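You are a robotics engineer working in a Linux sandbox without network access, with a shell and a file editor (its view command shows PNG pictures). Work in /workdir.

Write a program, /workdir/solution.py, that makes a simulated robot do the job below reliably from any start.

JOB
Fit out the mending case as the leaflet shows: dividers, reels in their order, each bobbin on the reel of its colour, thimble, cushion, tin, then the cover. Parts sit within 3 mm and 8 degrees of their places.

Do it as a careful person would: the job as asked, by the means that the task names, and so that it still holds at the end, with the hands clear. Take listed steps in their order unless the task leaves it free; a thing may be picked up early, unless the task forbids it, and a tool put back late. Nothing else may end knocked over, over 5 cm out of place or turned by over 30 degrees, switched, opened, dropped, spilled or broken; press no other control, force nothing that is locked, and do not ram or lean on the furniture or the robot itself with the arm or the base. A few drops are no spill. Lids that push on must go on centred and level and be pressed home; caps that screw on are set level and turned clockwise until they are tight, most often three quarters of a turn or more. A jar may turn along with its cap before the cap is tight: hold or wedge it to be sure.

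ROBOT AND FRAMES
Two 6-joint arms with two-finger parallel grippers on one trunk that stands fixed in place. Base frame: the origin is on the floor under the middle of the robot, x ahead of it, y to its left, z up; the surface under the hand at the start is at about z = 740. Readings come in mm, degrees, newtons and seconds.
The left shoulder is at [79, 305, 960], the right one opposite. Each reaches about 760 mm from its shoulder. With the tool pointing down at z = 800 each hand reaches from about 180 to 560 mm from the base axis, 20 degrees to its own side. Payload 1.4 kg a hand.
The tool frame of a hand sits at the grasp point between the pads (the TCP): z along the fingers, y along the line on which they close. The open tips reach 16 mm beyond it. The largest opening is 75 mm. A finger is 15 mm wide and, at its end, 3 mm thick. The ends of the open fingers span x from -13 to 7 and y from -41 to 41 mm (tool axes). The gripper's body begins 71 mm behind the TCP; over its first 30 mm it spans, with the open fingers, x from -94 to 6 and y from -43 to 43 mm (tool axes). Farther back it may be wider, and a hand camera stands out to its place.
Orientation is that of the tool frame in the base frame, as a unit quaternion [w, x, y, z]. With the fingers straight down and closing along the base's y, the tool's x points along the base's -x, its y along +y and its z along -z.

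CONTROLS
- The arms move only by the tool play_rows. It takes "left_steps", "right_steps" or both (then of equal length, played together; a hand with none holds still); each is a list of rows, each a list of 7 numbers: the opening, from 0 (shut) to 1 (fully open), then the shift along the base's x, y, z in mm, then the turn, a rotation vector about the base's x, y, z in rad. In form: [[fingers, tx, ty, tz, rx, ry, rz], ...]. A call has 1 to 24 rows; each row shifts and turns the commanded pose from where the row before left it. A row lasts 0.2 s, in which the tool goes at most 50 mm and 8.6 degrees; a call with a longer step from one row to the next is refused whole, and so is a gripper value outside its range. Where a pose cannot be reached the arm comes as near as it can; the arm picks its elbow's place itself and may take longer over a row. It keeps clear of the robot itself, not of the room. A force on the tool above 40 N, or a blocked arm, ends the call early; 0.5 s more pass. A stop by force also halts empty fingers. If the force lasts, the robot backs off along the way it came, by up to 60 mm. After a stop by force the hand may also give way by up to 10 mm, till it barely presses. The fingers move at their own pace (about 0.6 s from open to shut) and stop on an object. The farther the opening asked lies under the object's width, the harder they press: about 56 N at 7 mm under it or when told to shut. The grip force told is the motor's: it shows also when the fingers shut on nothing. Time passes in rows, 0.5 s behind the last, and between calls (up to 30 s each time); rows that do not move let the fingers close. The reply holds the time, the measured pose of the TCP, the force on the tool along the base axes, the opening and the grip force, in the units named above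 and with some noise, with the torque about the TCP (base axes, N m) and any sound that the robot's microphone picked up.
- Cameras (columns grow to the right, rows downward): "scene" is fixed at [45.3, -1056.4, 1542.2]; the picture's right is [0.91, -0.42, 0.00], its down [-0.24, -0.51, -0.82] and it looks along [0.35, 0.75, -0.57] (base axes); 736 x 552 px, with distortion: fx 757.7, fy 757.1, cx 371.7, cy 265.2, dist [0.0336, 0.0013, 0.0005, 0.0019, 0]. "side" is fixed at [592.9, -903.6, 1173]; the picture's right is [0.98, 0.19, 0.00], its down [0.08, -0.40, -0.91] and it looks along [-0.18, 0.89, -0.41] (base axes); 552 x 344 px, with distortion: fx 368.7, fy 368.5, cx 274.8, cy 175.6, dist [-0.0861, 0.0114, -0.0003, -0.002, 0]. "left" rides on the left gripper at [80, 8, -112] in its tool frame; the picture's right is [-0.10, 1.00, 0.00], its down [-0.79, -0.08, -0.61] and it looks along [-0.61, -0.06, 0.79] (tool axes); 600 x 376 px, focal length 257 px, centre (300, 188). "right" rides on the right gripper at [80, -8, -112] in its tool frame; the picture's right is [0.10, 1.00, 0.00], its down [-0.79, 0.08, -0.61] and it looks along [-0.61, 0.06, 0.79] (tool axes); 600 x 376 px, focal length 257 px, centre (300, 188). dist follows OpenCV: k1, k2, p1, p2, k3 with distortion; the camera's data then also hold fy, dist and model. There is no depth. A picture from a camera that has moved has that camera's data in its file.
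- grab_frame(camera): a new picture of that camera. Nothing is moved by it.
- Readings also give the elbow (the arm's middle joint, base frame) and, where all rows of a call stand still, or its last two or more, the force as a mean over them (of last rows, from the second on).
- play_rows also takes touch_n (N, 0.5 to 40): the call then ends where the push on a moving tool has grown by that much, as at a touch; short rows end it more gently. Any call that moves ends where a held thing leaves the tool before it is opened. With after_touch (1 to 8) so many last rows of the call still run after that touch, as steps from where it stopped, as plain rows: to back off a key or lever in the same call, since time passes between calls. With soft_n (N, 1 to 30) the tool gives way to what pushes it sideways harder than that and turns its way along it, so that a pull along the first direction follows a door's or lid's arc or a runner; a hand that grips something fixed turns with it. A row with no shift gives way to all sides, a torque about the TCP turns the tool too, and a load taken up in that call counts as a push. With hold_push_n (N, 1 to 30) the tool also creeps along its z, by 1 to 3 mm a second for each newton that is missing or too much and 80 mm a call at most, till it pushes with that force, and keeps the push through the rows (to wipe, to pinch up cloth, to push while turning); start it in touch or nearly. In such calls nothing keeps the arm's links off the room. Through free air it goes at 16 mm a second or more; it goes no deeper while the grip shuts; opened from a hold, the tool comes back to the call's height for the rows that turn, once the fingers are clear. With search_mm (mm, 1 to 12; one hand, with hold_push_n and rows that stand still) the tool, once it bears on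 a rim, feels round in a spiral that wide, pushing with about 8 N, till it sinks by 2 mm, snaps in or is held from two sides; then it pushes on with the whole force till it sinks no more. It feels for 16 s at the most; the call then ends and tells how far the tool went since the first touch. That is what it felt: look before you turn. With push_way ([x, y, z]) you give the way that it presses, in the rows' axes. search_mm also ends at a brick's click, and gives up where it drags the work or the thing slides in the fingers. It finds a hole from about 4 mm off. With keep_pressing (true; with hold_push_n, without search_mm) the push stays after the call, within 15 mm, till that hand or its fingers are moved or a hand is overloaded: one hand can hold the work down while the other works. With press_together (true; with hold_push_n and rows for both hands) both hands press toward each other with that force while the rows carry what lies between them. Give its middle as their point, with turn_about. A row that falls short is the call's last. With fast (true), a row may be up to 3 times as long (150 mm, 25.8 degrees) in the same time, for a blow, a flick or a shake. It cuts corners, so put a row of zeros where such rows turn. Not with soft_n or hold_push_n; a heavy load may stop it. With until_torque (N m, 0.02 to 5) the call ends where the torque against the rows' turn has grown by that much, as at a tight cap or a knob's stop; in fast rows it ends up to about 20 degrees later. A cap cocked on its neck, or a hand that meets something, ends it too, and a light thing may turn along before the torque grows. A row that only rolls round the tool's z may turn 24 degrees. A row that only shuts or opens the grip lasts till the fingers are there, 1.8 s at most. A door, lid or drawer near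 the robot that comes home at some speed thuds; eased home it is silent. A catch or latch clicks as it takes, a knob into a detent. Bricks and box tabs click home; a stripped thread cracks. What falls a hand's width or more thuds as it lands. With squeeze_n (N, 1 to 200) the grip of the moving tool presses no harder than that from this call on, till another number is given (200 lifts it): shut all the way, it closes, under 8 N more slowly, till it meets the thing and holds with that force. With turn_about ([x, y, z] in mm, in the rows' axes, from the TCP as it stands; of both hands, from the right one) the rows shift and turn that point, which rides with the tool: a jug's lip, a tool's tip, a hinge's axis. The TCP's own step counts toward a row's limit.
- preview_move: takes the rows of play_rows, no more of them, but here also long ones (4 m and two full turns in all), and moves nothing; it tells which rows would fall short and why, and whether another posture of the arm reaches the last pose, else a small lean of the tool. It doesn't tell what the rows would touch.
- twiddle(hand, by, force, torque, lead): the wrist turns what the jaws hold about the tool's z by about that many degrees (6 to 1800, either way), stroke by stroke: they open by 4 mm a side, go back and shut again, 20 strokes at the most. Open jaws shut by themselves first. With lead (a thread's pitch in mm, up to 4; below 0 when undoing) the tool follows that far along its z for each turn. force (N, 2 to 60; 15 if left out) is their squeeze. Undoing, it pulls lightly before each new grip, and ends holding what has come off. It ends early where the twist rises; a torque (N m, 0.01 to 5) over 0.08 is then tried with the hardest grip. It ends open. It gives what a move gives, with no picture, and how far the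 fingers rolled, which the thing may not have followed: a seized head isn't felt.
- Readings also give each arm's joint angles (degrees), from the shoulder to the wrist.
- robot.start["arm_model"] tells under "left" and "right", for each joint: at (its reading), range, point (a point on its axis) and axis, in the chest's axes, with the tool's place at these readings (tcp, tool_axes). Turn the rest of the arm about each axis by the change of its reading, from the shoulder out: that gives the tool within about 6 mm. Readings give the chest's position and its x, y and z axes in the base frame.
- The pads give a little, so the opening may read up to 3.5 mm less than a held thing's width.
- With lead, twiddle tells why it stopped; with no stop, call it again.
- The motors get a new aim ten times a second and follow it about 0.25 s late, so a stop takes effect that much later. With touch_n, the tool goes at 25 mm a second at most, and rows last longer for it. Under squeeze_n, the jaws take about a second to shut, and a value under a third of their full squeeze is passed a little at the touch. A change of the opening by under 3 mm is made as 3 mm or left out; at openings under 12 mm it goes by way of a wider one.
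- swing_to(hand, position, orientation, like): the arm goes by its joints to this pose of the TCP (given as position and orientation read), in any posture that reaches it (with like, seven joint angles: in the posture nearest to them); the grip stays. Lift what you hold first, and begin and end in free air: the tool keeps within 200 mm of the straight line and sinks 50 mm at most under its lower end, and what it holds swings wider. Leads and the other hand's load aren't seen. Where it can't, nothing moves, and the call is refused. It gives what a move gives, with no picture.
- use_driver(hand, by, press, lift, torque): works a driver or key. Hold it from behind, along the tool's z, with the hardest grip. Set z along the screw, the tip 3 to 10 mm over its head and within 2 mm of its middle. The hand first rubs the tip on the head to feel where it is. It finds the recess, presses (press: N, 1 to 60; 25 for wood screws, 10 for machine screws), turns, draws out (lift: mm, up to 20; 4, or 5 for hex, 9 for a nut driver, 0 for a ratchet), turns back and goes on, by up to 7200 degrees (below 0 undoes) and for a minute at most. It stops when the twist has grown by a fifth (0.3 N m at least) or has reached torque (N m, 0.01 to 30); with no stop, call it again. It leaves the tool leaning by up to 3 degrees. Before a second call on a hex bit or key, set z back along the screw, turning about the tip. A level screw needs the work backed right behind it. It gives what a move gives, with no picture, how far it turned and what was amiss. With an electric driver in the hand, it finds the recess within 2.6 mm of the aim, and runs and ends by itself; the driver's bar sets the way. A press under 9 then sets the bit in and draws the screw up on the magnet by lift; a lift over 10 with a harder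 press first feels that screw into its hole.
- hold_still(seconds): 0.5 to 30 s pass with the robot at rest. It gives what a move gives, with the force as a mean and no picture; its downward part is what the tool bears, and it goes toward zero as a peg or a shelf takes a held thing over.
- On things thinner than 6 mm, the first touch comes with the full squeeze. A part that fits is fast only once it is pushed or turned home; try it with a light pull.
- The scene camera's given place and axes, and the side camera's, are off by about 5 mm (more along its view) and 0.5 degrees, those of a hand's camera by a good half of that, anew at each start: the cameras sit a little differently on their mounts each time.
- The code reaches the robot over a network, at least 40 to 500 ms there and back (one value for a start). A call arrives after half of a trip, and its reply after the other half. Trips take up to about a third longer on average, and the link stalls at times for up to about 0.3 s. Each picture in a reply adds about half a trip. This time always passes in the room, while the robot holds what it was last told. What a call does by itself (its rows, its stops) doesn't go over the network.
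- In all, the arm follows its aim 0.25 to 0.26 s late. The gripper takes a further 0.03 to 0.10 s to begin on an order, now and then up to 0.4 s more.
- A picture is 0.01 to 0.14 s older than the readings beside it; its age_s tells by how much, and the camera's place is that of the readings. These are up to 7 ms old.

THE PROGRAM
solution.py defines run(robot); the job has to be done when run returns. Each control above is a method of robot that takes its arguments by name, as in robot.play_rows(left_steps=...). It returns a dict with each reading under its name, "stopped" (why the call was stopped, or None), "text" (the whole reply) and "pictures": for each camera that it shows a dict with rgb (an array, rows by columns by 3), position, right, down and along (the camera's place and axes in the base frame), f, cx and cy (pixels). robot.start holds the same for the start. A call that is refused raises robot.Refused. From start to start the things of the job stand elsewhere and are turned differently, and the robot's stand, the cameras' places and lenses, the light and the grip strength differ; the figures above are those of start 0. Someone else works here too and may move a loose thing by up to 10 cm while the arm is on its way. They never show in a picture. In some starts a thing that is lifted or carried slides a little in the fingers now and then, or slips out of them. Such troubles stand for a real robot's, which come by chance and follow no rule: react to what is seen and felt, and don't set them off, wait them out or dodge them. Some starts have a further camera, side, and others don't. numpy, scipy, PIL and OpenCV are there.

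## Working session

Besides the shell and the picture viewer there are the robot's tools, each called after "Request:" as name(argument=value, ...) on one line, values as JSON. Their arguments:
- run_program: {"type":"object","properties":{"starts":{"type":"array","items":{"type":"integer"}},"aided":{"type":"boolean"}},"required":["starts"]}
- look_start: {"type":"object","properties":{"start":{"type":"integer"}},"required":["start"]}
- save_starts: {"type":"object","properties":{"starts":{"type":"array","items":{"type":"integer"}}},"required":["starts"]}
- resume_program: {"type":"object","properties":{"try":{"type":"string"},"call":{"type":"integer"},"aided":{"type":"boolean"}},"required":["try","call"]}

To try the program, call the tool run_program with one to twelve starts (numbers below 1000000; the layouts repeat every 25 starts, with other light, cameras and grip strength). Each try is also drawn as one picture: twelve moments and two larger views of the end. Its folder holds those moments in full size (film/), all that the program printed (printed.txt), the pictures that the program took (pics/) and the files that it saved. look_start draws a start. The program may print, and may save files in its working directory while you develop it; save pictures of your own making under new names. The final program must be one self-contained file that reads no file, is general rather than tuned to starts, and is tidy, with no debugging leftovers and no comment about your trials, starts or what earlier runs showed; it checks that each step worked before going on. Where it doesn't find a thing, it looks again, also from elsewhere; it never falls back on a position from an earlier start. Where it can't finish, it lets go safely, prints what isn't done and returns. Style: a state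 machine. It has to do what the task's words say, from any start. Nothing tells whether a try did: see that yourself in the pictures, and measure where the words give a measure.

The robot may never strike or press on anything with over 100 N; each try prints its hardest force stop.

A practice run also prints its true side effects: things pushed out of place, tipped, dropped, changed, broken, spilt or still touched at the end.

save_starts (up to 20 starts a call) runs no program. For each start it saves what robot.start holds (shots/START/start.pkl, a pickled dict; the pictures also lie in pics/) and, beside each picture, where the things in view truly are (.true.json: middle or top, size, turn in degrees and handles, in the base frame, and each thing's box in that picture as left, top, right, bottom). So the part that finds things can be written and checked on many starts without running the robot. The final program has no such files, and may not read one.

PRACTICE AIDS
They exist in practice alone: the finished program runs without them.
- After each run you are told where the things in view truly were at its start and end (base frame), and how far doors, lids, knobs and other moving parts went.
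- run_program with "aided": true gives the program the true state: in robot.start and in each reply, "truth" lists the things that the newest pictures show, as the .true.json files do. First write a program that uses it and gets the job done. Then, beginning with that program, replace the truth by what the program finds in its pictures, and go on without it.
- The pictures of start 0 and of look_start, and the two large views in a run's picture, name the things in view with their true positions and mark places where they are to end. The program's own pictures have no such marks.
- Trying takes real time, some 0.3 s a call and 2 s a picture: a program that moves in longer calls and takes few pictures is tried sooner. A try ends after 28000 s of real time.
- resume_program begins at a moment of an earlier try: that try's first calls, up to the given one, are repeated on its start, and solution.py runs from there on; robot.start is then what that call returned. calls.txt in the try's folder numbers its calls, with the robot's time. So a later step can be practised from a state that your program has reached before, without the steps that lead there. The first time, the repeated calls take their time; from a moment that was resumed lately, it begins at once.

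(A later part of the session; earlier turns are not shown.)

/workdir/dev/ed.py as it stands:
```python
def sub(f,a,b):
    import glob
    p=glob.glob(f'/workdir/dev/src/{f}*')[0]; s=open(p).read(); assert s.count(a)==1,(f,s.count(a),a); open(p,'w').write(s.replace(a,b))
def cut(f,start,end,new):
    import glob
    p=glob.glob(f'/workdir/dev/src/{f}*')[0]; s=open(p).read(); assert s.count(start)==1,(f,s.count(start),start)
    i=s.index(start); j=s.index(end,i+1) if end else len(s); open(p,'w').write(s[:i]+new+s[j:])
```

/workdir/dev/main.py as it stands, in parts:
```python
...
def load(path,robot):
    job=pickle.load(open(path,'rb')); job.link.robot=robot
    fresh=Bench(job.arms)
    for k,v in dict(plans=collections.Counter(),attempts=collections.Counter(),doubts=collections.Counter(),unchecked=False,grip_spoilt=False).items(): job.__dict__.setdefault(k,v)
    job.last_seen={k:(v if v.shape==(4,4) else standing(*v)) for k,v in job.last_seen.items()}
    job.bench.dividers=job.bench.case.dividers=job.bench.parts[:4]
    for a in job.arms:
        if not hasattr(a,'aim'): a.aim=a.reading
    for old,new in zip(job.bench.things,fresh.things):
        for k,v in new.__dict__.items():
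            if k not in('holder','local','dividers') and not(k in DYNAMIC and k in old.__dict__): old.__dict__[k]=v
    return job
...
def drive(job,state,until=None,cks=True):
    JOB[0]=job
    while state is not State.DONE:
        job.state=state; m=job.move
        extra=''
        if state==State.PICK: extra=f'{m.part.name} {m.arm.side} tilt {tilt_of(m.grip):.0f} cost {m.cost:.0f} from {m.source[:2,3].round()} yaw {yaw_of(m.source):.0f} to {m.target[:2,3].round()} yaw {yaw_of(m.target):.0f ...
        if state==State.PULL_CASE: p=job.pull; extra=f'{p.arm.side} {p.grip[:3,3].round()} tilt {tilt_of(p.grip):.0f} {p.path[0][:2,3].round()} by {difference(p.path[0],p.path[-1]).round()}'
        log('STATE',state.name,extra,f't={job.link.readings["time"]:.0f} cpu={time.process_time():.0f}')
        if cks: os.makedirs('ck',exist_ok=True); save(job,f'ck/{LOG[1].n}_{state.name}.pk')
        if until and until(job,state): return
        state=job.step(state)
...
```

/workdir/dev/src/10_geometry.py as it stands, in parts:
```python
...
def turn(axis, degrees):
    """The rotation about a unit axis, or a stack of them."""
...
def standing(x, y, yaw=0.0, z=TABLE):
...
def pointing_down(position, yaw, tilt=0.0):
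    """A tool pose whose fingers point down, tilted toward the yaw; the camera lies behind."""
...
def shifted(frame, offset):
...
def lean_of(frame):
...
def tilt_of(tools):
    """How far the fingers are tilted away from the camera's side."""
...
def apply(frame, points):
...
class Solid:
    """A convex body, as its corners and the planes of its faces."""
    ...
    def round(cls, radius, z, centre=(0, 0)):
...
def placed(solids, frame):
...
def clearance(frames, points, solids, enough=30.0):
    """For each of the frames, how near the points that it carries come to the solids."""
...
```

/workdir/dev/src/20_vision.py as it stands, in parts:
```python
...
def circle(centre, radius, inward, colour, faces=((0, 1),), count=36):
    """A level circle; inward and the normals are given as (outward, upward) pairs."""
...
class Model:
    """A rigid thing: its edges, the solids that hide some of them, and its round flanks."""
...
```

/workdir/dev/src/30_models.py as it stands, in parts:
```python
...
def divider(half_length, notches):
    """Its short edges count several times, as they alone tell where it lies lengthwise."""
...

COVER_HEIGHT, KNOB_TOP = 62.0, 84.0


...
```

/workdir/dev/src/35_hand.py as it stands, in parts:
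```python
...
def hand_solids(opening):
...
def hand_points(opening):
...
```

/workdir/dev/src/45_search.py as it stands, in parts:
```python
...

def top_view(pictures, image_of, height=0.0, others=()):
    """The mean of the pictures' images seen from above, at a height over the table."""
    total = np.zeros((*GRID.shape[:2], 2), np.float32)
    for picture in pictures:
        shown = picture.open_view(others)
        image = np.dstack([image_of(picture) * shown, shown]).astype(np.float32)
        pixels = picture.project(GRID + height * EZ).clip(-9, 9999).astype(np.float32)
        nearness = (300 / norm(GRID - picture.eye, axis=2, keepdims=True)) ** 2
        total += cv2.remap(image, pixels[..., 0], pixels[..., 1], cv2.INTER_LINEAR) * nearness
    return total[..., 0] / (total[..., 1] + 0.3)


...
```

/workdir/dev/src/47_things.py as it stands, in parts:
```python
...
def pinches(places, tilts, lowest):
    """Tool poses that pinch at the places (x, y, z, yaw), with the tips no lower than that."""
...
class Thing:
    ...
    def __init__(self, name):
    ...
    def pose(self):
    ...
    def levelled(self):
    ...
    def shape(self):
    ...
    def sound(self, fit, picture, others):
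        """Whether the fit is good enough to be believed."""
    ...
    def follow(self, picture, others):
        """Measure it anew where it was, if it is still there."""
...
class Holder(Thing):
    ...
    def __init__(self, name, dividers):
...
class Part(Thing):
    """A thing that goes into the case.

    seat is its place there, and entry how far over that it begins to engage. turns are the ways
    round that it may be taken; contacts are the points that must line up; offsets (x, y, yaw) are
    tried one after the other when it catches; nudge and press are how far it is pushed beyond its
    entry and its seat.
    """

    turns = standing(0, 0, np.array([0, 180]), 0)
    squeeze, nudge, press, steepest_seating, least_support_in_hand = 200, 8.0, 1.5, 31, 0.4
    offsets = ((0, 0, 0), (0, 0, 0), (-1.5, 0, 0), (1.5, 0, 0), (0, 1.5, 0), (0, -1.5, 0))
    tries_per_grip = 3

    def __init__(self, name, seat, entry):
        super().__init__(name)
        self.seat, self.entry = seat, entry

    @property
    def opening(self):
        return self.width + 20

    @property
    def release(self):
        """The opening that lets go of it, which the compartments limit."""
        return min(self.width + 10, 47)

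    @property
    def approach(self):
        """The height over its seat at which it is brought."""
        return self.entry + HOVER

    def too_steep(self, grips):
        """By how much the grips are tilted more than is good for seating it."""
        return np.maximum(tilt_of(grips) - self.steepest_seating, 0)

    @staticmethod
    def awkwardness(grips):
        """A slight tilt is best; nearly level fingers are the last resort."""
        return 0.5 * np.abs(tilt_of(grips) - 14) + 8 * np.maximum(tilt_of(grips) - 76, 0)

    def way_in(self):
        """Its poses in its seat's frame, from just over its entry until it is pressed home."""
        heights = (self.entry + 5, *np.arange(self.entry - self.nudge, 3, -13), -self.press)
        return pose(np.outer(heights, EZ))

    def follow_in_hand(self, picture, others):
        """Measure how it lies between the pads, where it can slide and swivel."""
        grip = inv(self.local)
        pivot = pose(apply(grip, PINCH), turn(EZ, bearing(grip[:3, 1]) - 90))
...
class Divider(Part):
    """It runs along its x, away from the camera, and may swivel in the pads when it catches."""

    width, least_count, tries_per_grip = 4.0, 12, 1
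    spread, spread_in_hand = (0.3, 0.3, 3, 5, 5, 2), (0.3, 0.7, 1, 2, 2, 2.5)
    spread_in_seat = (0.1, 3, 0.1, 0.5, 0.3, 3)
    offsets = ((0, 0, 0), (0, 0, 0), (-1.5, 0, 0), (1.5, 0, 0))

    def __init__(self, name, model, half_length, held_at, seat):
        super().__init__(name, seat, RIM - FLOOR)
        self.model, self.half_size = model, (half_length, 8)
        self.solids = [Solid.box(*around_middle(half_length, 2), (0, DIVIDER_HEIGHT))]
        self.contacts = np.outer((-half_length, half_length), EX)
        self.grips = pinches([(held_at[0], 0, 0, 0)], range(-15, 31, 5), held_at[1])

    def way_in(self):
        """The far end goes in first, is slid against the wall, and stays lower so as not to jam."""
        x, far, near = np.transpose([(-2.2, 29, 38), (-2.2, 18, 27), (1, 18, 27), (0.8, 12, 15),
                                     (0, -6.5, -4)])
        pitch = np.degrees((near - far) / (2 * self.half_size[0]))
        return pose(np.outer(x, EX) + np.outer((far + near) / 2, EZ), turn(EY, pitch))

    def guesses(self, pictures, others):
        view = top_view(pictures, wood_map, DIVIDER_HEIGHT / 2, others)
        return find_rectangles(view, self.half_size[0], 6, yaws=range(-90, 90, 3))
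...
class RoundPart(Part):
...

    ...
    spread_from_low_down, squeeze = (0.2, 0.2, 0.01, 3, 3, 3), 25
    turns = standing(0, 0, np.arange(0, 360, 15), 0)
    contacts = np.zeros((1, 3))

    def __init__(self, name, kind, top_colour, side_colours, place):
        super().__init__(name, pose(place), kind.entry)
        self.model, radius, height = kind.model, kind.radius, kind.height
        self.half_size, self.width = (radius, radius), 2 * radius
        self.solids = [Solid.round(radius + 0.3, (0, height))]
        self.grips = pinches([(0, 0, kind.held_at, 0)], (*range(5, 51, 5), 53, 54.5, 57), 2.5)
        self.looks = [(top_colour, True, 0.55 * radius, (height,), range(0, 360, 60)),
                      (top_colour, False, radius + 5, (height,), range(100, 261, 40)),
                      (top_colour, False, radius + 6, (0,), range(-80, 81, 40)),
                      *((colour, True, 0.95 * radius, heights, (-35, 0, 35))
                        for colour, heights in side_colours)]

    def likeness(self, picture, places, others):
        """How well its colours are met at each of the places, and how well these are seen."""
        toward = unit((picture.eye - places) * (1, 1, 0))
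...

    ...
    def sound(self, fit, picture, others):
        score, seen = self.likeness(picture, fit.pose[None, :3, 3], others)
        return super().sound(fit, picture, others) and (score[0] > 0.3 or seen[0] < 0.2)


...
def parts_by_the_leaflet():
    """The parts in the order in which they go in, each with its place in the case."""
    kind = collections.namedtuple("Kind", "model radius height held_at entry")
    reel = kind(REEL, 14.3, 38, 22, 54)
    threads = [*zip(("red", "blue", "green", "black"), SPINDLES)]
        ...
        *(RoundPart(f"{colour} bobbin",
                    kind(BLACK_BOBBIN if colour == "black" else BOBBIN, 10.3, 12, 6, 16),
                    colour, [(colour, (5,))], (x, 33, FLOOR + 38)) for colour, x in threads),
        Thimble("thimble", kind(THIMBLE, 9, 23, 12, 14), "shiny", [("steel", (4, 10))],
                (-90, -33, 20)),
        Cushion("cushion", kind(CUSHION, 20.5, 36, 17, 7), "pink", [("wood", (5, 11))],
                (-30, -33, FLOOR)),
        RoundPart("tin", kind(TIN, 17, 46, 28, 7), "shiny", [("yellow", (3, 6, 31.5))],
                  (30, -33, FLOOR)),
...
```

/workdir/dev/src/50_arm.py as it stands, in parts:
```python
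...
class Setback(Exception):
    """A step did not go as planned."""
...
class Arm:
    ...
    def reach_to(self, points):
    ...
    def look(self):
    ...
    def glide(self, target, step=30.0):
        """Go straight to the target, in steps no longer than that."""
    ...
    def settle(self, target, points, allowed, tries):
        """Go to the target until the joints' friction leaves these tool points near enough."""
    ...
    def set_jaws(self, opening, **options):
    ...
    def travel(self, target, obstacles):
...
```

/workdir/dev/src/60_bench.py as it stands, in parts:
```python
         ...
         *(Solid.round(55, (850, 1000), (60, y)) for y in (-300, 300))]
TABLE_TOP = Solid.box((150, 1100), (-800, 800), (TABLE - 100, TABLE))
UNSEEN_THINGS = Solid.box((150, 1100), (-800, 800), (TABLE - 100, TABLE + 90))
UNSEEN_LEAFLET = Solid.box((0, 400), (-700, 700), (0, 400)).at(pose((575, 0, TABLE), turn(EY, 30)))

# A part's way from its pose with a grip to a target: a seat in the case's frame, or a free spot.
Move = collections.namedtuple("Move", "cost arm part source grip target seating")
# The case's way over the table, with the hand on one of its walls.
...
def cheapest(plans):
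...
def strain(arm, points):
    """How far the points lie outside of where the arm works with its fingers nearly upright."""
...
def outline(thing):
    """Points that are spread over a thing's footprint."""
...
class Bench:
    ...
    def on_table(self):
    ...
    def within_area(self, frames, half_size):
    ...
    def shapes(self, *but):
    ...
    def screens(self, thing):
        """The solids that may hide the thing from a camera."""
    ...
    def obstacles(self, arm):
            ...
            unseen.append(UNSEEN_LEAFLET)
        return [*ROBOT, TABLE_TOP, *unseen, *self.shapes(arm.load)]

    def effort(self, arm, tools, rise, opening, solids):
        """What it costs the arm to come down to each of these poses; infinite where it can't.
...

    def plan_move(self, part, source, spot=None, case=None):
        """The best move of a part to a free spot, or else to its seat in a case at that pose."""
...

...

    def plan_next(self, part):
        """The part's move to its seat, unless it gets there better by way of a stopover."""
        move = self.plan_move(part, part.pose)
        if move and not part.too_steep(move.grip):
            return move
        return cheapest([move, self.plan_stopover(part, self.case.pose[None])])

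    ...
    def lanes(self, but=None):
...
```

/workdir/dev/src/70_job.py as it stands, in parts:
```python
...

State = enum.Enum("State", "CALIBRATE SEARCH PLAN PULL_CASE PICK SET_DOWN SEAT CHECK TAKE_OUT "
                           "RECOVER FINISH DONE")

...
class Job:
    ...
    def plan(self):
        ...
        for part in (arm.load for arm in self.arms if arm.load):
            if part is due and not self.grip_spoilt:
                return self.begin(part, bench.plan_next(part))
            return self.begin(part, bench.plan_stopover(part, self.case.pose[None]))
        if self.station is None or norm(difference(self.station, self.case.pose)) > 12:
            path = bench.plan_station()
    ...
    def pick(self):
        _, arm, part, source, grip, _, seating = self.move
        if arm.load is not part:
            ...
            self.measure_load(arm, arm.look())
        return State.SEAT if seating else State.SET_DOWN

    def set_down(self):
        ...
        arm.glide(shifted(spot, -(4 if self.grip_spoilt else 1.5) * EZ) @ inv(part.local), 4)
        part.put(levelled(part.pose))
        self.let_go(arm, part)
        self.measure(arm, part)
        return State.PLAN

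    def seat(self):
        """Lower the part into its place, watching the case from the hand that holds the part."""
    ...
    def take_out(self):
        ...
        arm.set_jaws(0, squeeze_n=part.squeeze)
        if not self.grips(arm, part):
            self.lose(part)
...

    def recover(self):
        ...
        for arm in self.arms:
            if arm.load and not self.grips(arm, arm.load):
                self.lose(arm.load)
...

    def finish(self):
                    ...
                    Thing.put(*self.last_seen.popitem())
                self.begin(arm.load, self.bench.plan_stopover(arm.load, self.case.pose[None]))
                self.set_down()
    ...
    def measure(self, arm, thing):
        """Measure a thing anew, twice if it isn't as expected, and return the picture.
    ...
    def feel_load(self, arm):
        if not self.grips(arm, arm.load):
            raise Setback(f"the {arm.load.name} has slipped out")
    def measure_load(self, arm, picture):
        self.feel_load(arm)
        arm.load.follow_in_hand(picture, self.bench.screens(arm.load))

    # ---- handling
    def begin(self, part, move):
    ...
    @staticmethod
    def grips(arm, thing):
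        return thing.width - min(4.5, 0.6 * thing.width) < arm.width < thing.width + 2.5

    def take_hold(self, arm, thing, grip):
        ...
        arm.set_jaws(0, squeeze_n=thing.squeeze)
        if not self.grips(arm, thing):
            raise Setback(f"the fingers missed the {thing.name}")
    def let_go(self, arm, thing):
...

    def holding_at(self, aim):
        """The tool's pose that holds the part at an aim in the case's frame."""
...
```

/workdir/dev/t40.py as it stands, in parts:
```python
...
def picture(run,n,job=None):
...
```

```bash
cd /workdir/dev; python - <<'E'
from ed import *
sub('47','''    entry and its seat.
    """

    turns = standing(0, 0, np.array([0, 180]), 0)
''','''    entry and its seat. After a fall it may lie in one of its topplings, for which it has a second
    model and other grips.
    """

    turns, topplings = standing(0, 0, np.array([0, 180]), 0), ()
''')
sub('47','''        self.seat, self.entry = seat, entry

    @property
    def opening(self):''','''        self.seat, self.entry = seat, entry

    @property
    def lying(self):
        return bool(self.toppled and self.holder is None)

    @property
    def model(self):
        return self.models[self.lying]

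    def fit(self, picture, guess, others, reaches, *leeway):
        if self.lying:
            leeway = (0.2, 0.2, 6, 6, 6, 0.7), inv(self.rest)
        return super().fit(picture, guess, others, reaches, *leeway)

    def come_to_rest(self):
        """Let it rest on the table in the way that is nearest to how it was held."""
        self.rest = min((UPRIGHT, *self.topplings), key=lambda rest: lean_of(self.pose @ inv(rest)))
        self.put(self.levelled())

    def settings(self):
        """Ways to set it down while it is toppled, each with its cost."""
        return [(500, self.rest)]

    @property
    def opening(self):''')
sub('47','''    width, least_count, tries_per_grip = 4.0, 12, 1
''','''    thickness, least_count, tries_per_grip = 4.0, 12, 1
    topplings = [pose((0, DIVIDER_HEIGHT / 2, thickness / 2), turn(EX, 90))]
''')
sub('47','''    def __init__(self, name, model, half_length, held_at, seat):
        super().__init__(name, seat, RIM - FLOOR)
        self.model, self.half_size = model, (half_length, 8)
''','''    def __init__(self, name, models, half_length, held_at, seat):
        super().__init__(name, seat, RIM - FLOOR)
        self.models, self.half_size = models, (half_length, 8)
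''')
sub('47','''range(-15, 31, 5), held_at[1])

''','''range(-15, 31, 5), held_at[1])
        self.offered = pinches([(held_at[0], 0, 0, 0)], [10], held_at[1])[0]
        by_edges = pinches([(held_at[0] + 62, 0, 0, yaw) for yaw in (0, 180)], (0, 15, 30), -0.5)
        self.toppled_grips = np.concatenate([inv(self.topplings[0]) @ by_edges,
                                             pose((0, 2, DIVIDER_HEIGHT / 2), turn(EX, 90)) @ by_edges])

    @property
    def width(self):
        return DIVIDER_HEIGHT if self.toppled else self.thickness

''')
sub('47','''    turns = standing(0, 0, np.arange(0, 360, 15), 0)
    contacts''','''    turns = standing(0, 0, np.arange(0, 360, 15), 0)
    contacts''')
sub('47','''        self.model, radius, height = kind.model, kind.radius, kind.height
''','''        self.models, radius, height = kind.models, kind.radius, kind.height
''')
sub('47','''53, 54.5, 57), 2.5)
''','''53, 54.5, 57), 2.5)
        self.topplings = [pose((-height / 2, 0, radius), turn(EY, 90)),
                          pose(height * EZ, turn(EY, 180))][:1 if kind.reversible else 2]
        self.toppled_grips = pointing_down(height / 2 * EZ, 0, range(-180, 180, 5)) @ pose(-PINCH)
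''')
sub('47','''    def likeness(self, picture''','''    def settings(self):
        """A quarter turn nearer to upright is best; it may lean a little, and drops into place."""
        nearer = self.topplings[0] if lean_of(self.rest) > 135 else UPRIGHT
        leanings = {lean: pose(rotation=turn(EY, lean)) @ nearer for lean in range(-24, 25, 8)}
        return [*super().settings(), *(
            (0.2 * lean ** 2, shifted(frame, -apply(frame, self.solids[0].corners).min(0) * EZ))
            for lean, frame in leanings.items())]

    def likeness(self, picture''')
sub('47','''        score, seen = self.likeness(picture, fit.pose[None, :3, 3], others)
        return super().sound(fit, picture, others) and (score[0] > 0.3 or seen[0] < 0.2)''','''        score, seen = self.likeness(picture, fit.pose[None, :3, 3], others)
        alike = self.toppled or score[0] > 0.3 or seen[0] < 0.2
        return alike and super().sound(fit, picture, others)''')
sub('47','''"model radius height held_at entry")
    reel = kind(REEL, 14.3, 38, 22, 54)''','''"models radius height held_at entry reversible")
    reel = kind(REEL, 14.3, 38, 22, 54, True)''')
sub('47','10.3, 12, 6, 16),','10.3, 12, 6, 16, True),')
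sub('47','''kind(THIMBLE, 9, 23, 12, 14), "shiny", [("steel", (4, 10))],
                (-90''','''kind(THIMBLE, 9, 23, 12, 14, False), "shiny", [("steel", (4, 10))],
                (-90''')
sub('47','20.5, 36, 17, 7)','20.5, 36, 17, 7, False)')
sub('47','17, 46, 28, 7)','17, 46, 28, 7, False)')
sub('30','''COVER_HEIGHT, KNOB_TOP = 62.0, 84.0
''','''

def toppled(foot, top, bands=()):
    """A round part seen from any side, by the (radius, z) of its two ends."""
    return Model([circle((0, 0, top[1]), top[0], IN, ANY_CHANGE, (UP,), 48),
                  circle((0, 0, foot[1]), foot[0], IN, ANY_CHANGE, (DOWN,), 48),
                  circle((0, 0, top[1]), top[0], DOWN, ANY_CHANGE, (DOWN, OUT), 48),
                  circle((0, 0, foot[1]), foot[0], UP, ANY_CHANGE, (UP, OUT), 48), *bands],
                 flanks=[(foot, top, ANY_CHANGE)])


REEL = REEL, toppled((14.3, 0), (14.3, 38))
BLACK_BOBBIN = BLACK_BOBBIN, toppled((10.3, 0), (10.3, 12))
BOBBIN = BOBBIN, toppled((10.3, 0), (10.3, 12))
THIMBLE = THIMBLE, toppled((9, 0), (7.85, 21))
CUSHION = CUSHION, toppled((20.4, 0), (18.1, 34.7))
TIN = TIN, toppled((17, 0), (16.2, 46))

COVER_HEIGHT, KNOB_TOP = 62.0, 84.0
''')
# ---- bench
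sub('60','''TABLE_TOP = Solid.box((150, 1100), (-800, 800), (TABLE - 100, TABLE))
''','''TABLE_TOP = Solid.box((150, 1100), (-800, 800), (TABLE - 100, TABLE))
TOUCHED_TABLE = TABLE_TOP.at(pose(-2.5 * EZ))
''')
sub('60','''# A part's way from its pose with a grip to a target: a seat in the case's frame, or a free spot.
Move = collections.namedtuple("Move", "cost arm part source grip target seating")''','''# A part's way from its pose with a grip to a target, which is a seat in the case's frame, a free
# spot or a pose in the air, and the state that takes it there.
Move = collections.namedtuple("Move", "cost arm part source grip target state")''')
cut('60','    def plan_move(self','    def plan_next','''    def ways_to_take(self, arm, part, source, grips):
        """The grips that the arm can take the part with, and each one's cost and turned source."""
        if arm.load is part:
            return inv(part.local)[None], np.zeros(1), source[None]
        sources = source @ part.turns
        tools = sources[:, None] @ grips
        solids = [TOUCHED_TABLE, *self.shapes(part), *placed(part.solids, source)]
        cost = self.effort(arm, tools, HOVER, part.opening, solids)
        cost[np.abs(tools[..., 2, 1]) > 0.2] = np.inf
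        able = np.isfinite(cost).any(0) & (arm.load is None) & (part.holder not in self.arms)
        return grips[able], cost.min(0)[able], sources[cost.argmin(0)[able]]

    def plan_move(self, part, source, spot=None, case=None):
        """The best move of a part to a free spot, or else to its seat in a case at that pose."""
        seating, case = spot is None, self.case.pose if case is None else case
        target = part.seat if seating else spot
        there = self.shapes(part)
        if seating:
            there = [solid for thing in self.things if self.case in (thing, thing.holder)
                     for solid in placed(thing.shape(), case @ inv(self.case.pose))]
        fitting, moves = part.grips[(part.too_steep(part.grips) < 20) | (not seating)], []
        for arm in self.arms:
            grips, take, sources = self.ways_to_take(arm, part, source, fitting)
            if len(grips):
                places = (case if seating else np.eye(4)) @ target @ part.turns[:, None] @ grips
                rise = part.approach if seating else HOVER
                leave = self.effort(arm, places, rise, part.release, there)
                total = (take + leave.min(0) + part.awkwardness(grips)
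                         + 20 * seating * part.too_steep(grips))
                k = np.argmin(total)
                moves.append(Move(total[k], arm, part, sources[k], grips[k],
                                  target @ part.turns[np.argmin(leave[:, k])],
                                  State.SEAT if seating else State.SET_DOWN))
        return cheapest(moves)

    def free_spots(self, part, yaws, case_path):
        """The spots for a part off the case's path; far or crowded ones cost more."""
        x, y, yaw = np.transpose([*itertools.product(range(240, 760, 20), range(-560, 561, 20),
                                                     yaws)])
        spots = pose(np.c_[x, y, np.full(len(x), TABLE)], turn(EZ, yaw))
        spots = spots[self.within_area(spots, part.half_size)]
        footprint = np.c_[outline(self.case), np.full(len(outline(self.case)), TABLE)]
        taken = [*((outline(thing), 0) for thing in self.on_table() if thing is not part),
                 *((apply(frame @ inv(self.case.pose), footprint), 10) for frame in case_path[1:]),
                 *((lane, 42) for lane in self.lanes(but=part))]
        room = np.min([gap(spots, part.half_size, points) - margin for points, margin in taken], 0)
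        cost = 0.25 * norm((spots - part.pose)[:, :3, 3], axis=1) + 1.5 * np.maximum(50 - room, 0)
        return spots[room > 18], cost[room > 18]

    def plan_stopover(self, part, case_path=None):
        """A move to a free spot off the case's path; its cost includes the way on to the seat."""
        if part.toppled:
            return self.plan_righting(part)
        case_path = self.case.pose[None] if case_path is None else case_path
        yaws = [0] if isinstance(part, RoundPart) else range(0, 180, 15)
        spots, cost = self.free_spots(part, yaws, case_path)
        places, source = spots[:, :3, 3], part.pose[:3, 3]
        for end in (source, (case_path[-1] @ part.seat)[:3, 3]):
            cost += np.min([strain(arm, places) + strain(arm, end) for arm in self.arms], 0)
        moves = []
        for _ in range(min(30, len(spots))):
            k = np.argmin(cost)
            move = self.plan_move(part, part.pose, spots[k])
            onward = move and self.plan_move(part, spots[k], case=case_path[-1])
            if onward:
                moves.append(move._replace(cost=move.cost + onward.cost + 40))
                if not part.too_steep(onward.grip):
                    break
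            elif move and norm(places[k] - source) > 50:
                moves.append(move._replace(cost=1000 + cost[k]))
            cost += 60 * (norm(places - places[k], axis=1) < 45)
            cost[k] = np.inf
        return cheapest(moves)

    def cheapest_move(self, arm, part, targets, costs, state):
        """The arm's best move of a toppled part to one of the targets, which have their costs."""
        grips, take, sources = self.ways_to_take(arm, part, part.pose, part.toppled_grips)
        if not len(grips) or not len(targets):
            return None
        total = costs[:, None] + take + self.effort(arm, targets[:, None] @ grips, HOVER, part.opening,
                                                    [TOUCHED_TABLE, *self.shapes(part)])
        i, k = np.unravel_index(np.argmin(total), total.shape)
        return Move(total[i, k], arm, part, sources[k], grips[k], targets[i], state)

    def plan_righting(self, part):
        """A toppled part's move to a spot where the hand can tilt far to either side."""
        spots, cost = self.free_spots(part, range(0, 360, 30), ())
        moves = []
        for arm in self.arms:
            costs = cost + np.abs(arm.reach_to(spots[:, :3, 3]) - 400)
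            best = np.argsort(costs)[:96]
            moves += [self.cheapest_move(arm, part, spots[best] @ setting, costs[best] + extra,
                                         State.SET_DOWN) for extra, setting in part.settings()]
        return cheapest(moves)

    def plan_hand_over(self, divider):
        """A flat divider's move to where the other hand can take it by its faces."""
        *place, yaw, roll = np.transpose([*itertools.product(
            (340, 400, 460), (-60, 0, 60), (880, 930), range(0, 360, 30), (-45, 45))])
        targets = pose(np.transpose(place), turn(EZ, yaw) @ turn(EX, roll))
        moves = []
        for giver, taker in itertools.permutations(self.arms):
            tools = targets[:, None] @ pose(np.outer((0, 35, 70), EZ)) @ divider.offered
            costs = self.effort(taker, tools, 0, divider.opening, self.shapes(divider)).max(1)
            facing = np.isfinite(costs) & (targets[:, 1, 2] * taker.sign > 0.5)
            moves.append(self.cheapest_move(giver, divider, targets[facing], costs[facing],
                                            State.HAND_OVER))
        return cheapest(moves)

''')
sub('60','''        move = self.plan_move(part, part.pose)
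        if move and not part.too_steep(move.grip):
            return move
        return cheapest([move, self.plan_stopover(part, self.case.pose[None])])''','''        if part.toppled:
            move = isinstance(part, Divider) and self.plan_hand_over(part)
            return move or self.plan_righting(part)
        move = self.plan_move(part, part.pose)
        if move and not part.too_steep(move.grip):
            return move
        return cheapest([move, self.plan_stopover(part)])''')
sub('60','''        return [*ROBOT, TABLE_TOP, *unseen, *self.shapes(arm.load)]''','''        hands = [solid for other in self.arms if other is not arm
                 for solid in placed([*hand_solids(other.width), *WRIST_BODY], other.pose)]
        return [*ROBOT, TABLE_TOP, *unseen, *hands, *self.shapes(arm.load)]''')
# ---- job
sub('70','''"CALIBRATE SEARCH PLAN PULL_CASE PICK SET_DOWN SEAT CHECK TAKE_OUT "
                           "RECOVER FINISH DONE")''','''"CALIBRATE SEARCH PLAN PULL_CASE PICK SET_DOWN HAND_OVER SEAT CHECK "
                           "TAKE_OUT RECOVER FINISH DONE")''')
sub('70','''            if part is due and not self.grip_spoilt:
                return self.begin(part, bench.plan_next(part))
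            return self.begin(part, bench.plan_stopover(part, self.case.pose[None]))
''','''            if part.toppled or part is due and not self.grip_spoilt:
                return self.begin(part, bench.plan_next(part))
            return self.begin(part, bench.plan_stopover(part))
        for part in (part for part in bench.parts if part.toppled):
            return self.begin(part, bench.plan_next(part))
''')
sub('70','''            return self.begin(part, bench.plan_stopover(part, self.case.pose[None]))
        return self.begin(due''','''            return self.begin(part, bench.plan_stopover(part))
        return self.begin(due''')
sub('70','self.bench.plan_stopover(arm.load, self.case.pose[None])','self.bench.plan_stopover(arm.load)')
sub('70','grip, _, seating = self.move','grip, _, state = self.move')
sub('70','return State.SEAT if seating else State.SET_DOWN','return state')
sub('70','''        part.put(levelled(part.pose))
        self.let_go(arm, part)
        self.measure(arm, part)
        return State.PLAN
''','''        part.come_to_rest()
        self.let_go(arm, part)
        self.measure(arm, part)
        return State.PLAN

    def hand_over(self):
        """Hold a divider up by its edges, so that the other hand can take it by its faces."""
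        _, giver, part, _, _, target, _ = self.move
        taker, = set(self.arms) - {giver}
        self.go(giver, target @ inv(part.local))
        self.feel_load(giver)
        taker.set_jaws(36)
        taker.travel(part.pose @ pose(70 * EZ) @ part.offered, self.bench.obstacles(taker))
        for rise, tries in ((HOVER, 0), (0, 2)):
            part.follow(taker.look(), self.bench.screens(part))
            taker.settle(part.pose @ pose(rise * EZ) @ part.offered, [PINCH], 1.3, tries)
        taker.set_jaws(0, squeeze_n=part.squeeze)
        if not self.grips(taker, part.thickness):
            self.back_off(taker, 36)
            raise Setback(f"the {taker.side} hand missed the {part.name}")
        part.put(taker.pose @ inv(part.offered), taker)
        part.rest, giver.load, taker.load, self.grip_spoilt = UPRIGHT, None, part, True
        self.back_off(giver, 44)
        return State.PLAN
''')
sub('70','''        self.feel_load(arm)
        arm.load.follow_in_hand(picture, self.bench.screens(arm.load))''','''        self.feel_load(arm)
        if not arm.load.toppled:
            arm.load.follow_in_hand(picture, self.bench.screens(arm.load))''')
sub('70','''    def grips(arm, thing):
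        return thing.width - min(4.5, 0.6 * thing.width) < arm.width < thing.width + 2.5''','''    def grips(arm, width):
        return width - min(4.5, 0.6 * width) < arm.width < width + 2.5''')
sub('70','if not self.grips(arm, part):','if not self.grips(arm, part.width):')
sub('70','arm.load and not self.grips(arm, arm.load):','arm.load and not self.grips(arm, arm.load.width):')
sub('70','if not self.grips(arm, arm.load):','if not self.grips(arm, arm.load.width):')
sub('70','if not self.grips(arm, thing):','if not self.grips(arm, thing.width):')
sub('70','''    def holding_at(self''','''    @staticmethod
    def back_off(arm, opening):
        arm.set_jaws(opening)
        arm.glide(arm.pose @ pose(-60 * EZ), 12)

    def holding_at(self''')
E
sed -i 's/seat {m.seating}/{m.state.name} rest {lean_of(m.part.rest):.0f} to {lean_of(m.target):.0f}/' main.py
sed -i "s/^DYNAMIC=.*/DYNAMIC=('rest',)/" main.py
python - <<'E'
s=open('main.py').read()
s=s.replace("    for a in job.arms:\n        if not hasattr","    if job.move and isinstance(job.move.state,(bool,np.bool_)): job.move=job.move._replace(state=State.SEAT if job.move.state else State.SET_DOWN)\n    for a in job.arms:\n        if not hasattr")
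s=s.replace("    for old,new in zip(job.bench.things,fresh.things):\n","    for old,new in zip(job.bench.things,fresh.things):\n        old.__dict__.pop('model',None)\n")
open('main.py','w').write(s)
E
cat > t93.py <<'E'
import main,builtins,time
from lib import *
pr=builtins.print
job=main.load('../runs/038_start53/ck/411_SEARCH.pk',None); b=job.bench
for d in (b.parts[0],b.parts[1]):
    for g in d.toppled_grips:
        sol=placed([*hand_solids(44),*WRIST_BODY],g)
        pr(d.name,g[:3,3].round(),g[:3,2].round(2),g[:3,0].round(2),clearance(pose(np.outer((0,25,70),EZ))@d.offered,hand_points(36),sol,99.).round())
d=b.parts[1]; d.rest=d.topplings[0]
for yaw in range(0,360,45):
    d.put(standing(444,195,yaw)@d.rest); t=time.time(); m=b.plan_next(d)
    pr(yaw,round(time.time()-t,1),m and (m.state.name,m.arm.side,round(m.cost),m.target[:3,3],m.target[:3,0].round(1),m.target[:3,2].round(1),tilt_of(m.source@m.grip).round()))
E
python t93.py; cat t30.py
```

```text
long divider [63. 13. 12.] [ 0. -1. -0.] [-1. -0. -0.] [17. 26. 40.]
long divider [60. 15. 12.] [ 0.26 -0.97 -0.  ] [-0.97 -0.26 -0.  ] [11. 21. 32.]
long divider [57. 14. 12.] [ 0.5  -0.87 -0.  ] [-0.87 -0.5  -0.  ] [ 5. 15. 26.]
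long divider [61. 13. 12.] [-0. -1. -0.] [ 1. -0.  0.] [ 1. 12. 37.]
long divider [64. 15. 12.] [-0.26 -0.97 -0.  ] [ 0.97 -0.26  0.  ] [ 9. 21. 43.]
long divider [67. 14. 12.] [-0.5  -0.87 -0.  ] [ 0.87 -0.5   0.  ] [17. 29. 51.]
long divider [ 63. -14.  12.] [ 0.  1. -0.] [-1.  0. -0.] [17. 26. 40.]
long divider [ 60. -15.  12.] [ 0.26  0.97 -0.  ] [-0.97  0.26 -0.  ] [11. 21. 32.]
long divider [ 57. -14.  12.] [ 0.5   0.87 -0.  ] [-0.87  0.5  -0.  ] [ 5. 15. 26.]
long divider [ 61. -14.  12.] [-0.  1. -0.] [ 1.  0. -0.] [ 1. 12. 36.]
long divider [ 64. -15.  12.] [-0.26  0.97 -0.  ] [ 0.97  0.26 -0.  ] [ 9. 21. 43.]
long divider [ 67. -14.  12.] [-0.5   0.87 -0.  ] [ 0.87  0.5  -0.  ] [17. 29. 51.]
short divider 1 [36. 13. 12.] [ 0. -1. -0.] [-1. -0. -0.] [18. 27. 42.]
short divider 1 [33. 15. 12.] [ 0.26 -0.97 -0.  ] [-0.97 -0.26 -0.  ] [13. 22. 33.]
short divider 1 [30. 14. 12.] [ 0.5  -0.87 -0.  ] [-0.87 -0.5  -0.  ] [ 7. 15. 26.]
short divider 1 [34. 13. 12.] [-0. -1. -0.] [ 1. -0.  0.] [ 2. 13. 38.]
short divider 1 [37. 15. 12.] [-0.26 -0.97 -0.  ] [ 0.97 -0.26  0.  ] [10. 22. 44.]
short divider 1 [40. 14. 12.] [-0.5  -0.87 -0.  ] [ 0.87 -0.5   0.  ] [18. 30. 52.]
short divider 1 [ 36. -14.  12.] [ 0.  1. -0.] [-1.  0. -0.] [18. 27. 42.]
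short divider 1 [ 33. -15.  12.] [ 0.26  0.97 -0.  ] [-0.97  0.26 -0.  ] [13. 22. 33.]
short divider 1 [ 30. -14.  12.] [ 0.5   0.87 -0.  ] [-0.87  0.5  -0.  ] [ 7. 15. 26.]
short divider 1 [ 34. -14.  12.] [-0.  1. -0.] [ 1.  0. -0.] [ 2. 13. 37.]
short divider 1 [ 37. -15.  12.] [-0.26  0.97 -0.  ] [ 0.97  0.26 -0.  ] [10. 22. 44.]
short divider 1 [ 40. -14.  12.] [-0.5   0.87 -0.  ] [ 0.87  0.5  -0.  ] [18. 30. 52.]
0 0.1 ('HAND_OVER', 'left', 43, array([460.,  60., 880.]), array([1., 0., 0.]), array([ 0. , -0.7,  0.7]), np.float64(0.0))
45 0.1 ('HAND_OVER', 'left', 46, array([460.,  60., 880.]), array([1., 0., 0.]), array([ 0. , -0.7,  0.7]), np.float64(0.0))
90 0.1 ('HAND_OVER', 'left', 51, array([460.,  60., 880.]), array([1., 0., 0.]), array([ 0. , -0.7,  0.7]), np.float64(0.0))
135 0.1 ('HAND_OVER', 'left', 49, array([340.,   0., 880.]), array([0.9, 0.5, 0. ]), array([ 0.4, -0.6,  0.7]), np.float64(0.0))
180 0.1 ('HAND_OVER', 'left', 48, array([340.,   0., 880.]), array([0.9, 0.5, 0. ]), array([ 0.4, -0.6,  0.7]), np.float64(0.0))
225 1.4 None
270 0.1 ('HAND_OVER', 'left', 54, array([400.,  60., 880.]), array([0.9, 0.5, 0. ]), array([ 0.4, -0.6,  0.7]), np.float64(30.0))
315 0.1 ('HAND_OVER', 'left', 44, array([460.,  60., 880.]), array([1., 0., 0.]), array([ 0. , -0.7,  0.7]), np.float64(0.0))
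"""planner dry run on the 25 layouts"""
from lib import *
from lay2 import truth
import time,sys
COV={0:(670,280,66,745,-149,-4.5),1:(720,352,141,772,-143,-4.5),6:(720,400,100,715,12,0),8:(725,405,128,823,-18,-3),11:(728,277,151,766,-127,4.5),13:(656,424,0,718,90,0),17:(800,283,71,841,-177,0)}
class R: Refused=Exception
def make(s):
    R.start=pickle.load(open(f'/workdir/shots/{s}/start.pkl','rb')); link=Link(R); arms=[Arm(link,'right'),Arm(link,'left')]; b=Bench(arms); T=truth(s)
    nm={'mending case':'case','long divider':'rack','pin cushion':'cushion','button tin':'tin'}
    for t in T:
        n=nm.get(t['name'],t['name'].replace('cotton ',''))
        for th in b.things:
            if th.name==n: th.put(standing(*t['centre'][:2],t['yaw']))
    if s in COV: c=COV[s]
    else:
        r=b.rack.pose[:2,3]; c=(r[0]+215,r[1]+20,100,max(max(t['centre'][0] for t in T)+75,b.case.pose[0,3]+170),-50,0)
    b.cover.put(standing(*c[:3])); b.leaflet.put(standing(*c[3:])); b.mark_area(); return b
def draw(b,img,col):
    for th in b.on_table():
        h=cv2.convexHull(((np.array([700,900])-outline(th)[:,::-1])/4*16).astype(np.int32)); cv2.polylines(img,[h],True,col,1,cv2.LINE_AA,4)
if __name__=='__main__':
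  ims=[]
  for s in eval(sys.argv[1]):
    b=make(s); t=time.time(); out=[]; img=np.zeros((180,340,3),np.uint8); draw(b,img,(255,255,255)); shown=False
    try:
      for it in range(40):
        if not b.left_to_do(): break
        path=None if shown else b.plan_station()
        if path is not None:
            L=b.loose_parts(); ob=[p for p,w in zip(L,b.in_the_way(path,L)) if w]
            if ob: m=b.plan_stopover(ob[0],path); m.part.put(m.target); out.append(f'clear {m.part.name} {m.arm.side[0]}{tilt_of(m.grip):.0f}')
            else: p=b.plan_pull(path); d=difference(p.path[0],p.path[-1]); b.case.put(p.path[-1]); out.append(f'PULL {p.arm.side[0]} {p.grip[:2,3].round()} t{tilt_of(p.grip):.0f} {d[2:5].round()} -> {b.case.pose[:2,3].round()} {len(p.path)}/{len(path)}')
            continue
        if not shown: draw(b,img,(0,255,0)); shown=True
        part=b.left_to_do()[0]; m=b.plan_next(part)
        if not m and b.blockers(part): part=b.blockers(part)[0]; m=b.plan_stopover(part,b.case.pose[None]); out.append('BLOCKER')
        if m.seating: part.put(b.case.pose@m.target,b.case)
        else: part.put(m.target)
        if part is b.cover and not m.seating: draw(b,img,(255,0,0))
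        out.append(f"{'' if m.seating else '~'}{part.name[:1]}{part.name.split()[-1][:2]}:{m.arm.side[0]}{tilt_of(m.grip):.0f}/{m.cost:.0f}")
    except Setback as e: out.append('SETBACK '+str(e))
    print(s,round(time.time()-t),' '.join(out),flush=True); ims.append(img)
  sheet(ims,'a',5,1,eval(sys.argv[1]))
```

```bash
cd /workdir/dev; python - <<'E'
from ed import *
cut('47','        by_edges = pinches(','    @property\n    def width','''        places = itertools.product(held_at[0] + np.array([-15, 27, 68]), [0], [0], (0, 180))
        by_edges = pinches(places, (0, 15, 30, 45), -0.5)
        flat = inv(self.topplings[0]) @ by_edges
        self.toppled_grips = np.concatenate([flat, self.turned_over @ flat])

''')
sub('47','''turn(EX, 90))]
''','''turn(EX, 90))]
    turned_over = pose(DIVIDER_HEIGHT * EZ, turn(EX, 180))
''')
sub('60','''    def cheapest_move(self, arm, part, targets, costs, state):
        """The arm's best move of a toppled part to one of the targets, which have their costs."""
        grips, take, sources = self.ways_to_take(arm, part, part.pose, part.toppled_grips)
        if not len(grips) or not len(targets):
            return None
        total = costs[:, None] + take + self.effort(arm, targets[:, None] @ grips, HOVER, part.opening,
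                                                    [TOUCHED_TABLE, *self.shapes(part)])
''','''    def cheapest_move(self, arm, part, targets, costs, state):
        """The arm's best move of a toppled part to one of the targets, which have their costs."""
        grips, take, sources = self.ways_to_take(arm, part, part.pose, part.toppled_grips)
        if not len(grips) or not len(targets):
            return None
        if state is State.HAND_OVER:
            take[~part.leaves_room(grips)] = np.inf
        there = [TOUCHED_TABLE, *self.shapes(part)]
        leave = self.effort(arm, targets[:, None] @ grips, HOVER, part.opening, there)
        total = costs[:, None] + take + leave
''')
sub('47','''    def way_in(self):
        """The far end''','''    def leaves_room(self, grips):
        """Whether a hand with each of these grips leaves room for another with the offered one."""
        hand = placed([*hand_solids(self.opening), *WRIST_BODY], self.offered)
        return clearance(grips, hand_points(self.opening), hand) > 4

    def way_in(self):
        """The far end''')
sub('45','''def top_view(''','''def contrast_map(picture):
    """How much each spot stands out from what is around it."""
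    detail = norm(picture.smooth - cv2.GaussianBlur(picture.rgb, (0, 0), 3), axis=2)
    return cv2.GaussianBlur(np.minimum(detail, 0.25), (0, 0), 4)


def top_view(''')
E
sed -i 's/m.seating/(m.state is State.SEAT)/g' t30.py
cat > t93.py <<'E'
import main,builtins,time
from lib import *
pr=builtins.print
job=main.load('../runs/038_start53/ck/411_SEARCH.pk',None); b=job.bench
for d in b.parts[:2]: d.rest=d.topplings[0]; pr(d.leaves_room(d.toppled_grips).astype(int), d.toppled_grips[:,0,3].round())
b.parts[0].rest=UPRIGHT
d=b.parts[1]; d.rest=d.topplings[0]
for yaw in range(0,360,45):
    d.put(standing(444,195,yaw)@d.rest); t=time.time(); m=b.plan_next(d)
    pr(yaw,round(time.time()-t,1),m and (m.state.name,m.arm.side,round(m.cost),m.target[:3,3],m.target[:3,0].round(1),m.target[:3,2].round(1),tilt_of(m.source@m.grip).round()))
job=main.load('../runs/038_start50/ck/122_SEARCH.pk',None); b=job.bench
d=b.parts[12]
for rest in d.topplings:
  for xy in ((453,82),(340,-30),(560,130)):
    for yaw in range(0,360 if lean_of(rest)<100 else 1,60):
        d.rest=rest; d.put(standing(*xy,yaw)@d.rest); t=time.time(); m=b.plan_next(d)
        pr(xy,round(lean_of(rest)),yaw,round(time.time()-t,1),m and (m.state.name,m.arm.side,round(m.cost),m.target[:3,3].round(),round(lean_of(m.target)),tilt_of(m.source@m.grip).round(),tilt_of(m.target@m.grip).round()))
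E
python t93.py
```

```text
[0 0 0 0 0 0 0 0 0 0 0 0 0 0 0 0 1 1 1 0 0 1 1 1 0 0 0 0 0 0 0 0 0 0 0 0 0 0 0 0 1 1 1 0 0 1 1 1] [-14. -17. -20. -23. -16. -13. -10.  -7.  28.  25.  22.  19.  26.  29.  32.  35.  69.  66.  63.  60.  67.  70.  73.  76. -14. -17. -20. -23. -16. -13. -10.  -7.  28.  25.  22.  19.  26.  29.  32.
  35.  69.  66.  63.  60.  67.  70.  73.  76.]
[0 0 0 0 0 0 0 0 0 0 0 0 0 0 0 0 1 1 1 0 0 1 1 1 0 0 0 0 0 0 0 0 0 0 0 0 0 0 0 0 1 1 1 0 0 1 1 1] [-41. -44. -47. -50. -43. -40. -37. -34.   1.  -2.  -5.  -8.  -1.   2.   5.   8.  42.  39.  36.  33.  40.  43.  46.  49. -41. -44. -47. -50. -43. -40. -37. -34.   1.  -2.  -5.  -8.  -1.   2.   5.
   8.  42.  39.  36.  33.  40.  43.  46.  49.]
0 0.2 ('HAND_OVER', 'left', 43, array([460.,  60., 880.]), array([1., 0., 0.]), array([ 0. , -0.7,  0.7]), np.float64(0.0))
45 0.2 ('HAND_OVER', 'left', 46, array([460.,  60., 880.]), array([1., 0., 0.]), array([ 0. , -0.7,  0.7]), np.float64(0.0))
90 0.2 ('HAND_OVER', 'left', 51, array([460.,  60., 880.]), array([1., 0., 0.]), array([ 0. , -0.7,  0.7]), np.float64(0.0))
135 0.2 ('HAND_OVER', 'left', 58, array([340., -60., 880.]), array([0.9, 0.5, 0. ]), array([ 0.4, -0.6,  0.7]), np.float64(15.0))
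180 0.1 ('HAND_OVER', 'left', 57, array([340., -60., 880.]), array([0.9, 0.5, 0. ]), array([ 0.4, -0.6,  0.7]), np.float64(15.0))
225 1.6 ('SET_DOWN', 'left', 594, array([460., 228., 742.]), array([-1.,  0.,  0.]), array([0., 1., 0.]), np.float64(0.0))
270 0.2 ('HAND_OVER', 'left', 69, array([340.,  60., 880.]), array([-0.9,  0.5,  0. ]), array([-0.4, -0.6,  0.7]), np.float64(15.0))
315 0.2 ('HAND_OVER', 'left', 44, array([460.,  60., 880.]), array([1., 0., 0.]), array([ 0. , -0.7,  0.7]), np.float64(0.0))
(453, 82) 90 0 3.7 ('SET_DOWN', 'left', 194, array([400.,  80., 744.]), 24, np.float64(-10.0), np.float64(56.0))
(453, 82) 90 60 4.6 ('SET_DOWN', 'left', 79, array([400.,  80., 741.]), 8, np.float64(-30.0), np.float64(52.0))
(453, 82) 90 120 3.8 ('SET_DOWN', 'left', 105, array([380.,  60., 743.]), 16, np.float64(40.0), np.float64(-34.0))
(453, 82) 90 180 3.7 ('SET_DOWN', 'left', 67, array([400.,  80., 740.]), 0, np.float64(55.0), np.float64(-35.0))
(453, 82) 90 240 4.5 ('SET_DOWN', 'right', 87, array([380., -60., 740.]), 0, np.float64(55.0), np.float64(-35.0))
(453, 82) 90 300 4.0 ('SET_DOWN', 'right', 121, array([380., -60., 741.]), 8, np.float64(45.0), np.float64(-37.0))
(340, -30) 90 0 3.9 ('SET_DOWN', 'right', 95, array([360., -40., 743.]), 16, np.float64(-20.0), np.float64(54.0))
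(340, -30) 90 60 4.7 ('SET_DOWN', 'left', 72, array([360.,  40., 740.]), 0, np.float64(-35.0), np.float64(55.0))
(340, -30) 90 120 4.6 ('SET_DOWN', 'right', 52, array([360., -40., 740.]), 0, np.float64(-35.0), np.float64(55.0))
(340, -30) 90 180 3.7 ('SET_DOWN', 'right', 61, array([360., -40., 741.]), 8, np.float64(45.0), np.float64(-37.0))
(340, -30) 90 240 4.8 ('SET_DOWN', 'right', 54, array([360., -40., 740.]), 0, np.float64(55.0), np.float64(-35.0))
(340, -30) 90 300 4.4 ('SET_DOWN', 'right', 93, array([360., -40., 743.]), 16, np.float64(-20.0), np.float64(54.0))
(560, 130) 90 0 3.3 ('SET_DOWN', 'left', 580, array([390., 106., 749.]), 90, np.float64(20.0), np.float64(20.0))
(560, 130) 90 60 3.9 ('SET_DOWN', 'left', 596, array([390., 106., 749.]), 90, np.float64(25.0), np.float64(25.0))
(560, 130) 90 120 3.1 None
(560, 130) 90 180 3.7 ('SET_DOWN', 'left', 94, array([400., 100., 740.]), 0, np.float64(55.0), np.float64(-35.0))
(560, 130) 90 240 4.2 ('SET_DOWN', 'left', 132, array([400., 100., 743.]), 16, np.float64(-20.0), np.float64(54.0))
(560, 130) 90 300 3.2 ('SET_DOWN', 'left', 593, array([390., 106., 749.]), 90, np.float64(15.0), np.float64(15.0))
(453, 82) 180 0 4.8 ('SET_DOWN', 'left', 68, array([390.,  86., 749.]), 90, np.float64(-35.0), np.float64(55.0))
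(340, -30) 180 0 4.8 ('SET_DOWN', 'right', 53, array([350., -46., 749.]), 90, np.float64(-35.0), np.float64(55.0))
(560, 130) 180 0 3.5 ('SET_DOWN', 'left', 126, array([393., 104., 755.]), 106, np.float64(-20.0), np.float64(54.0))
```

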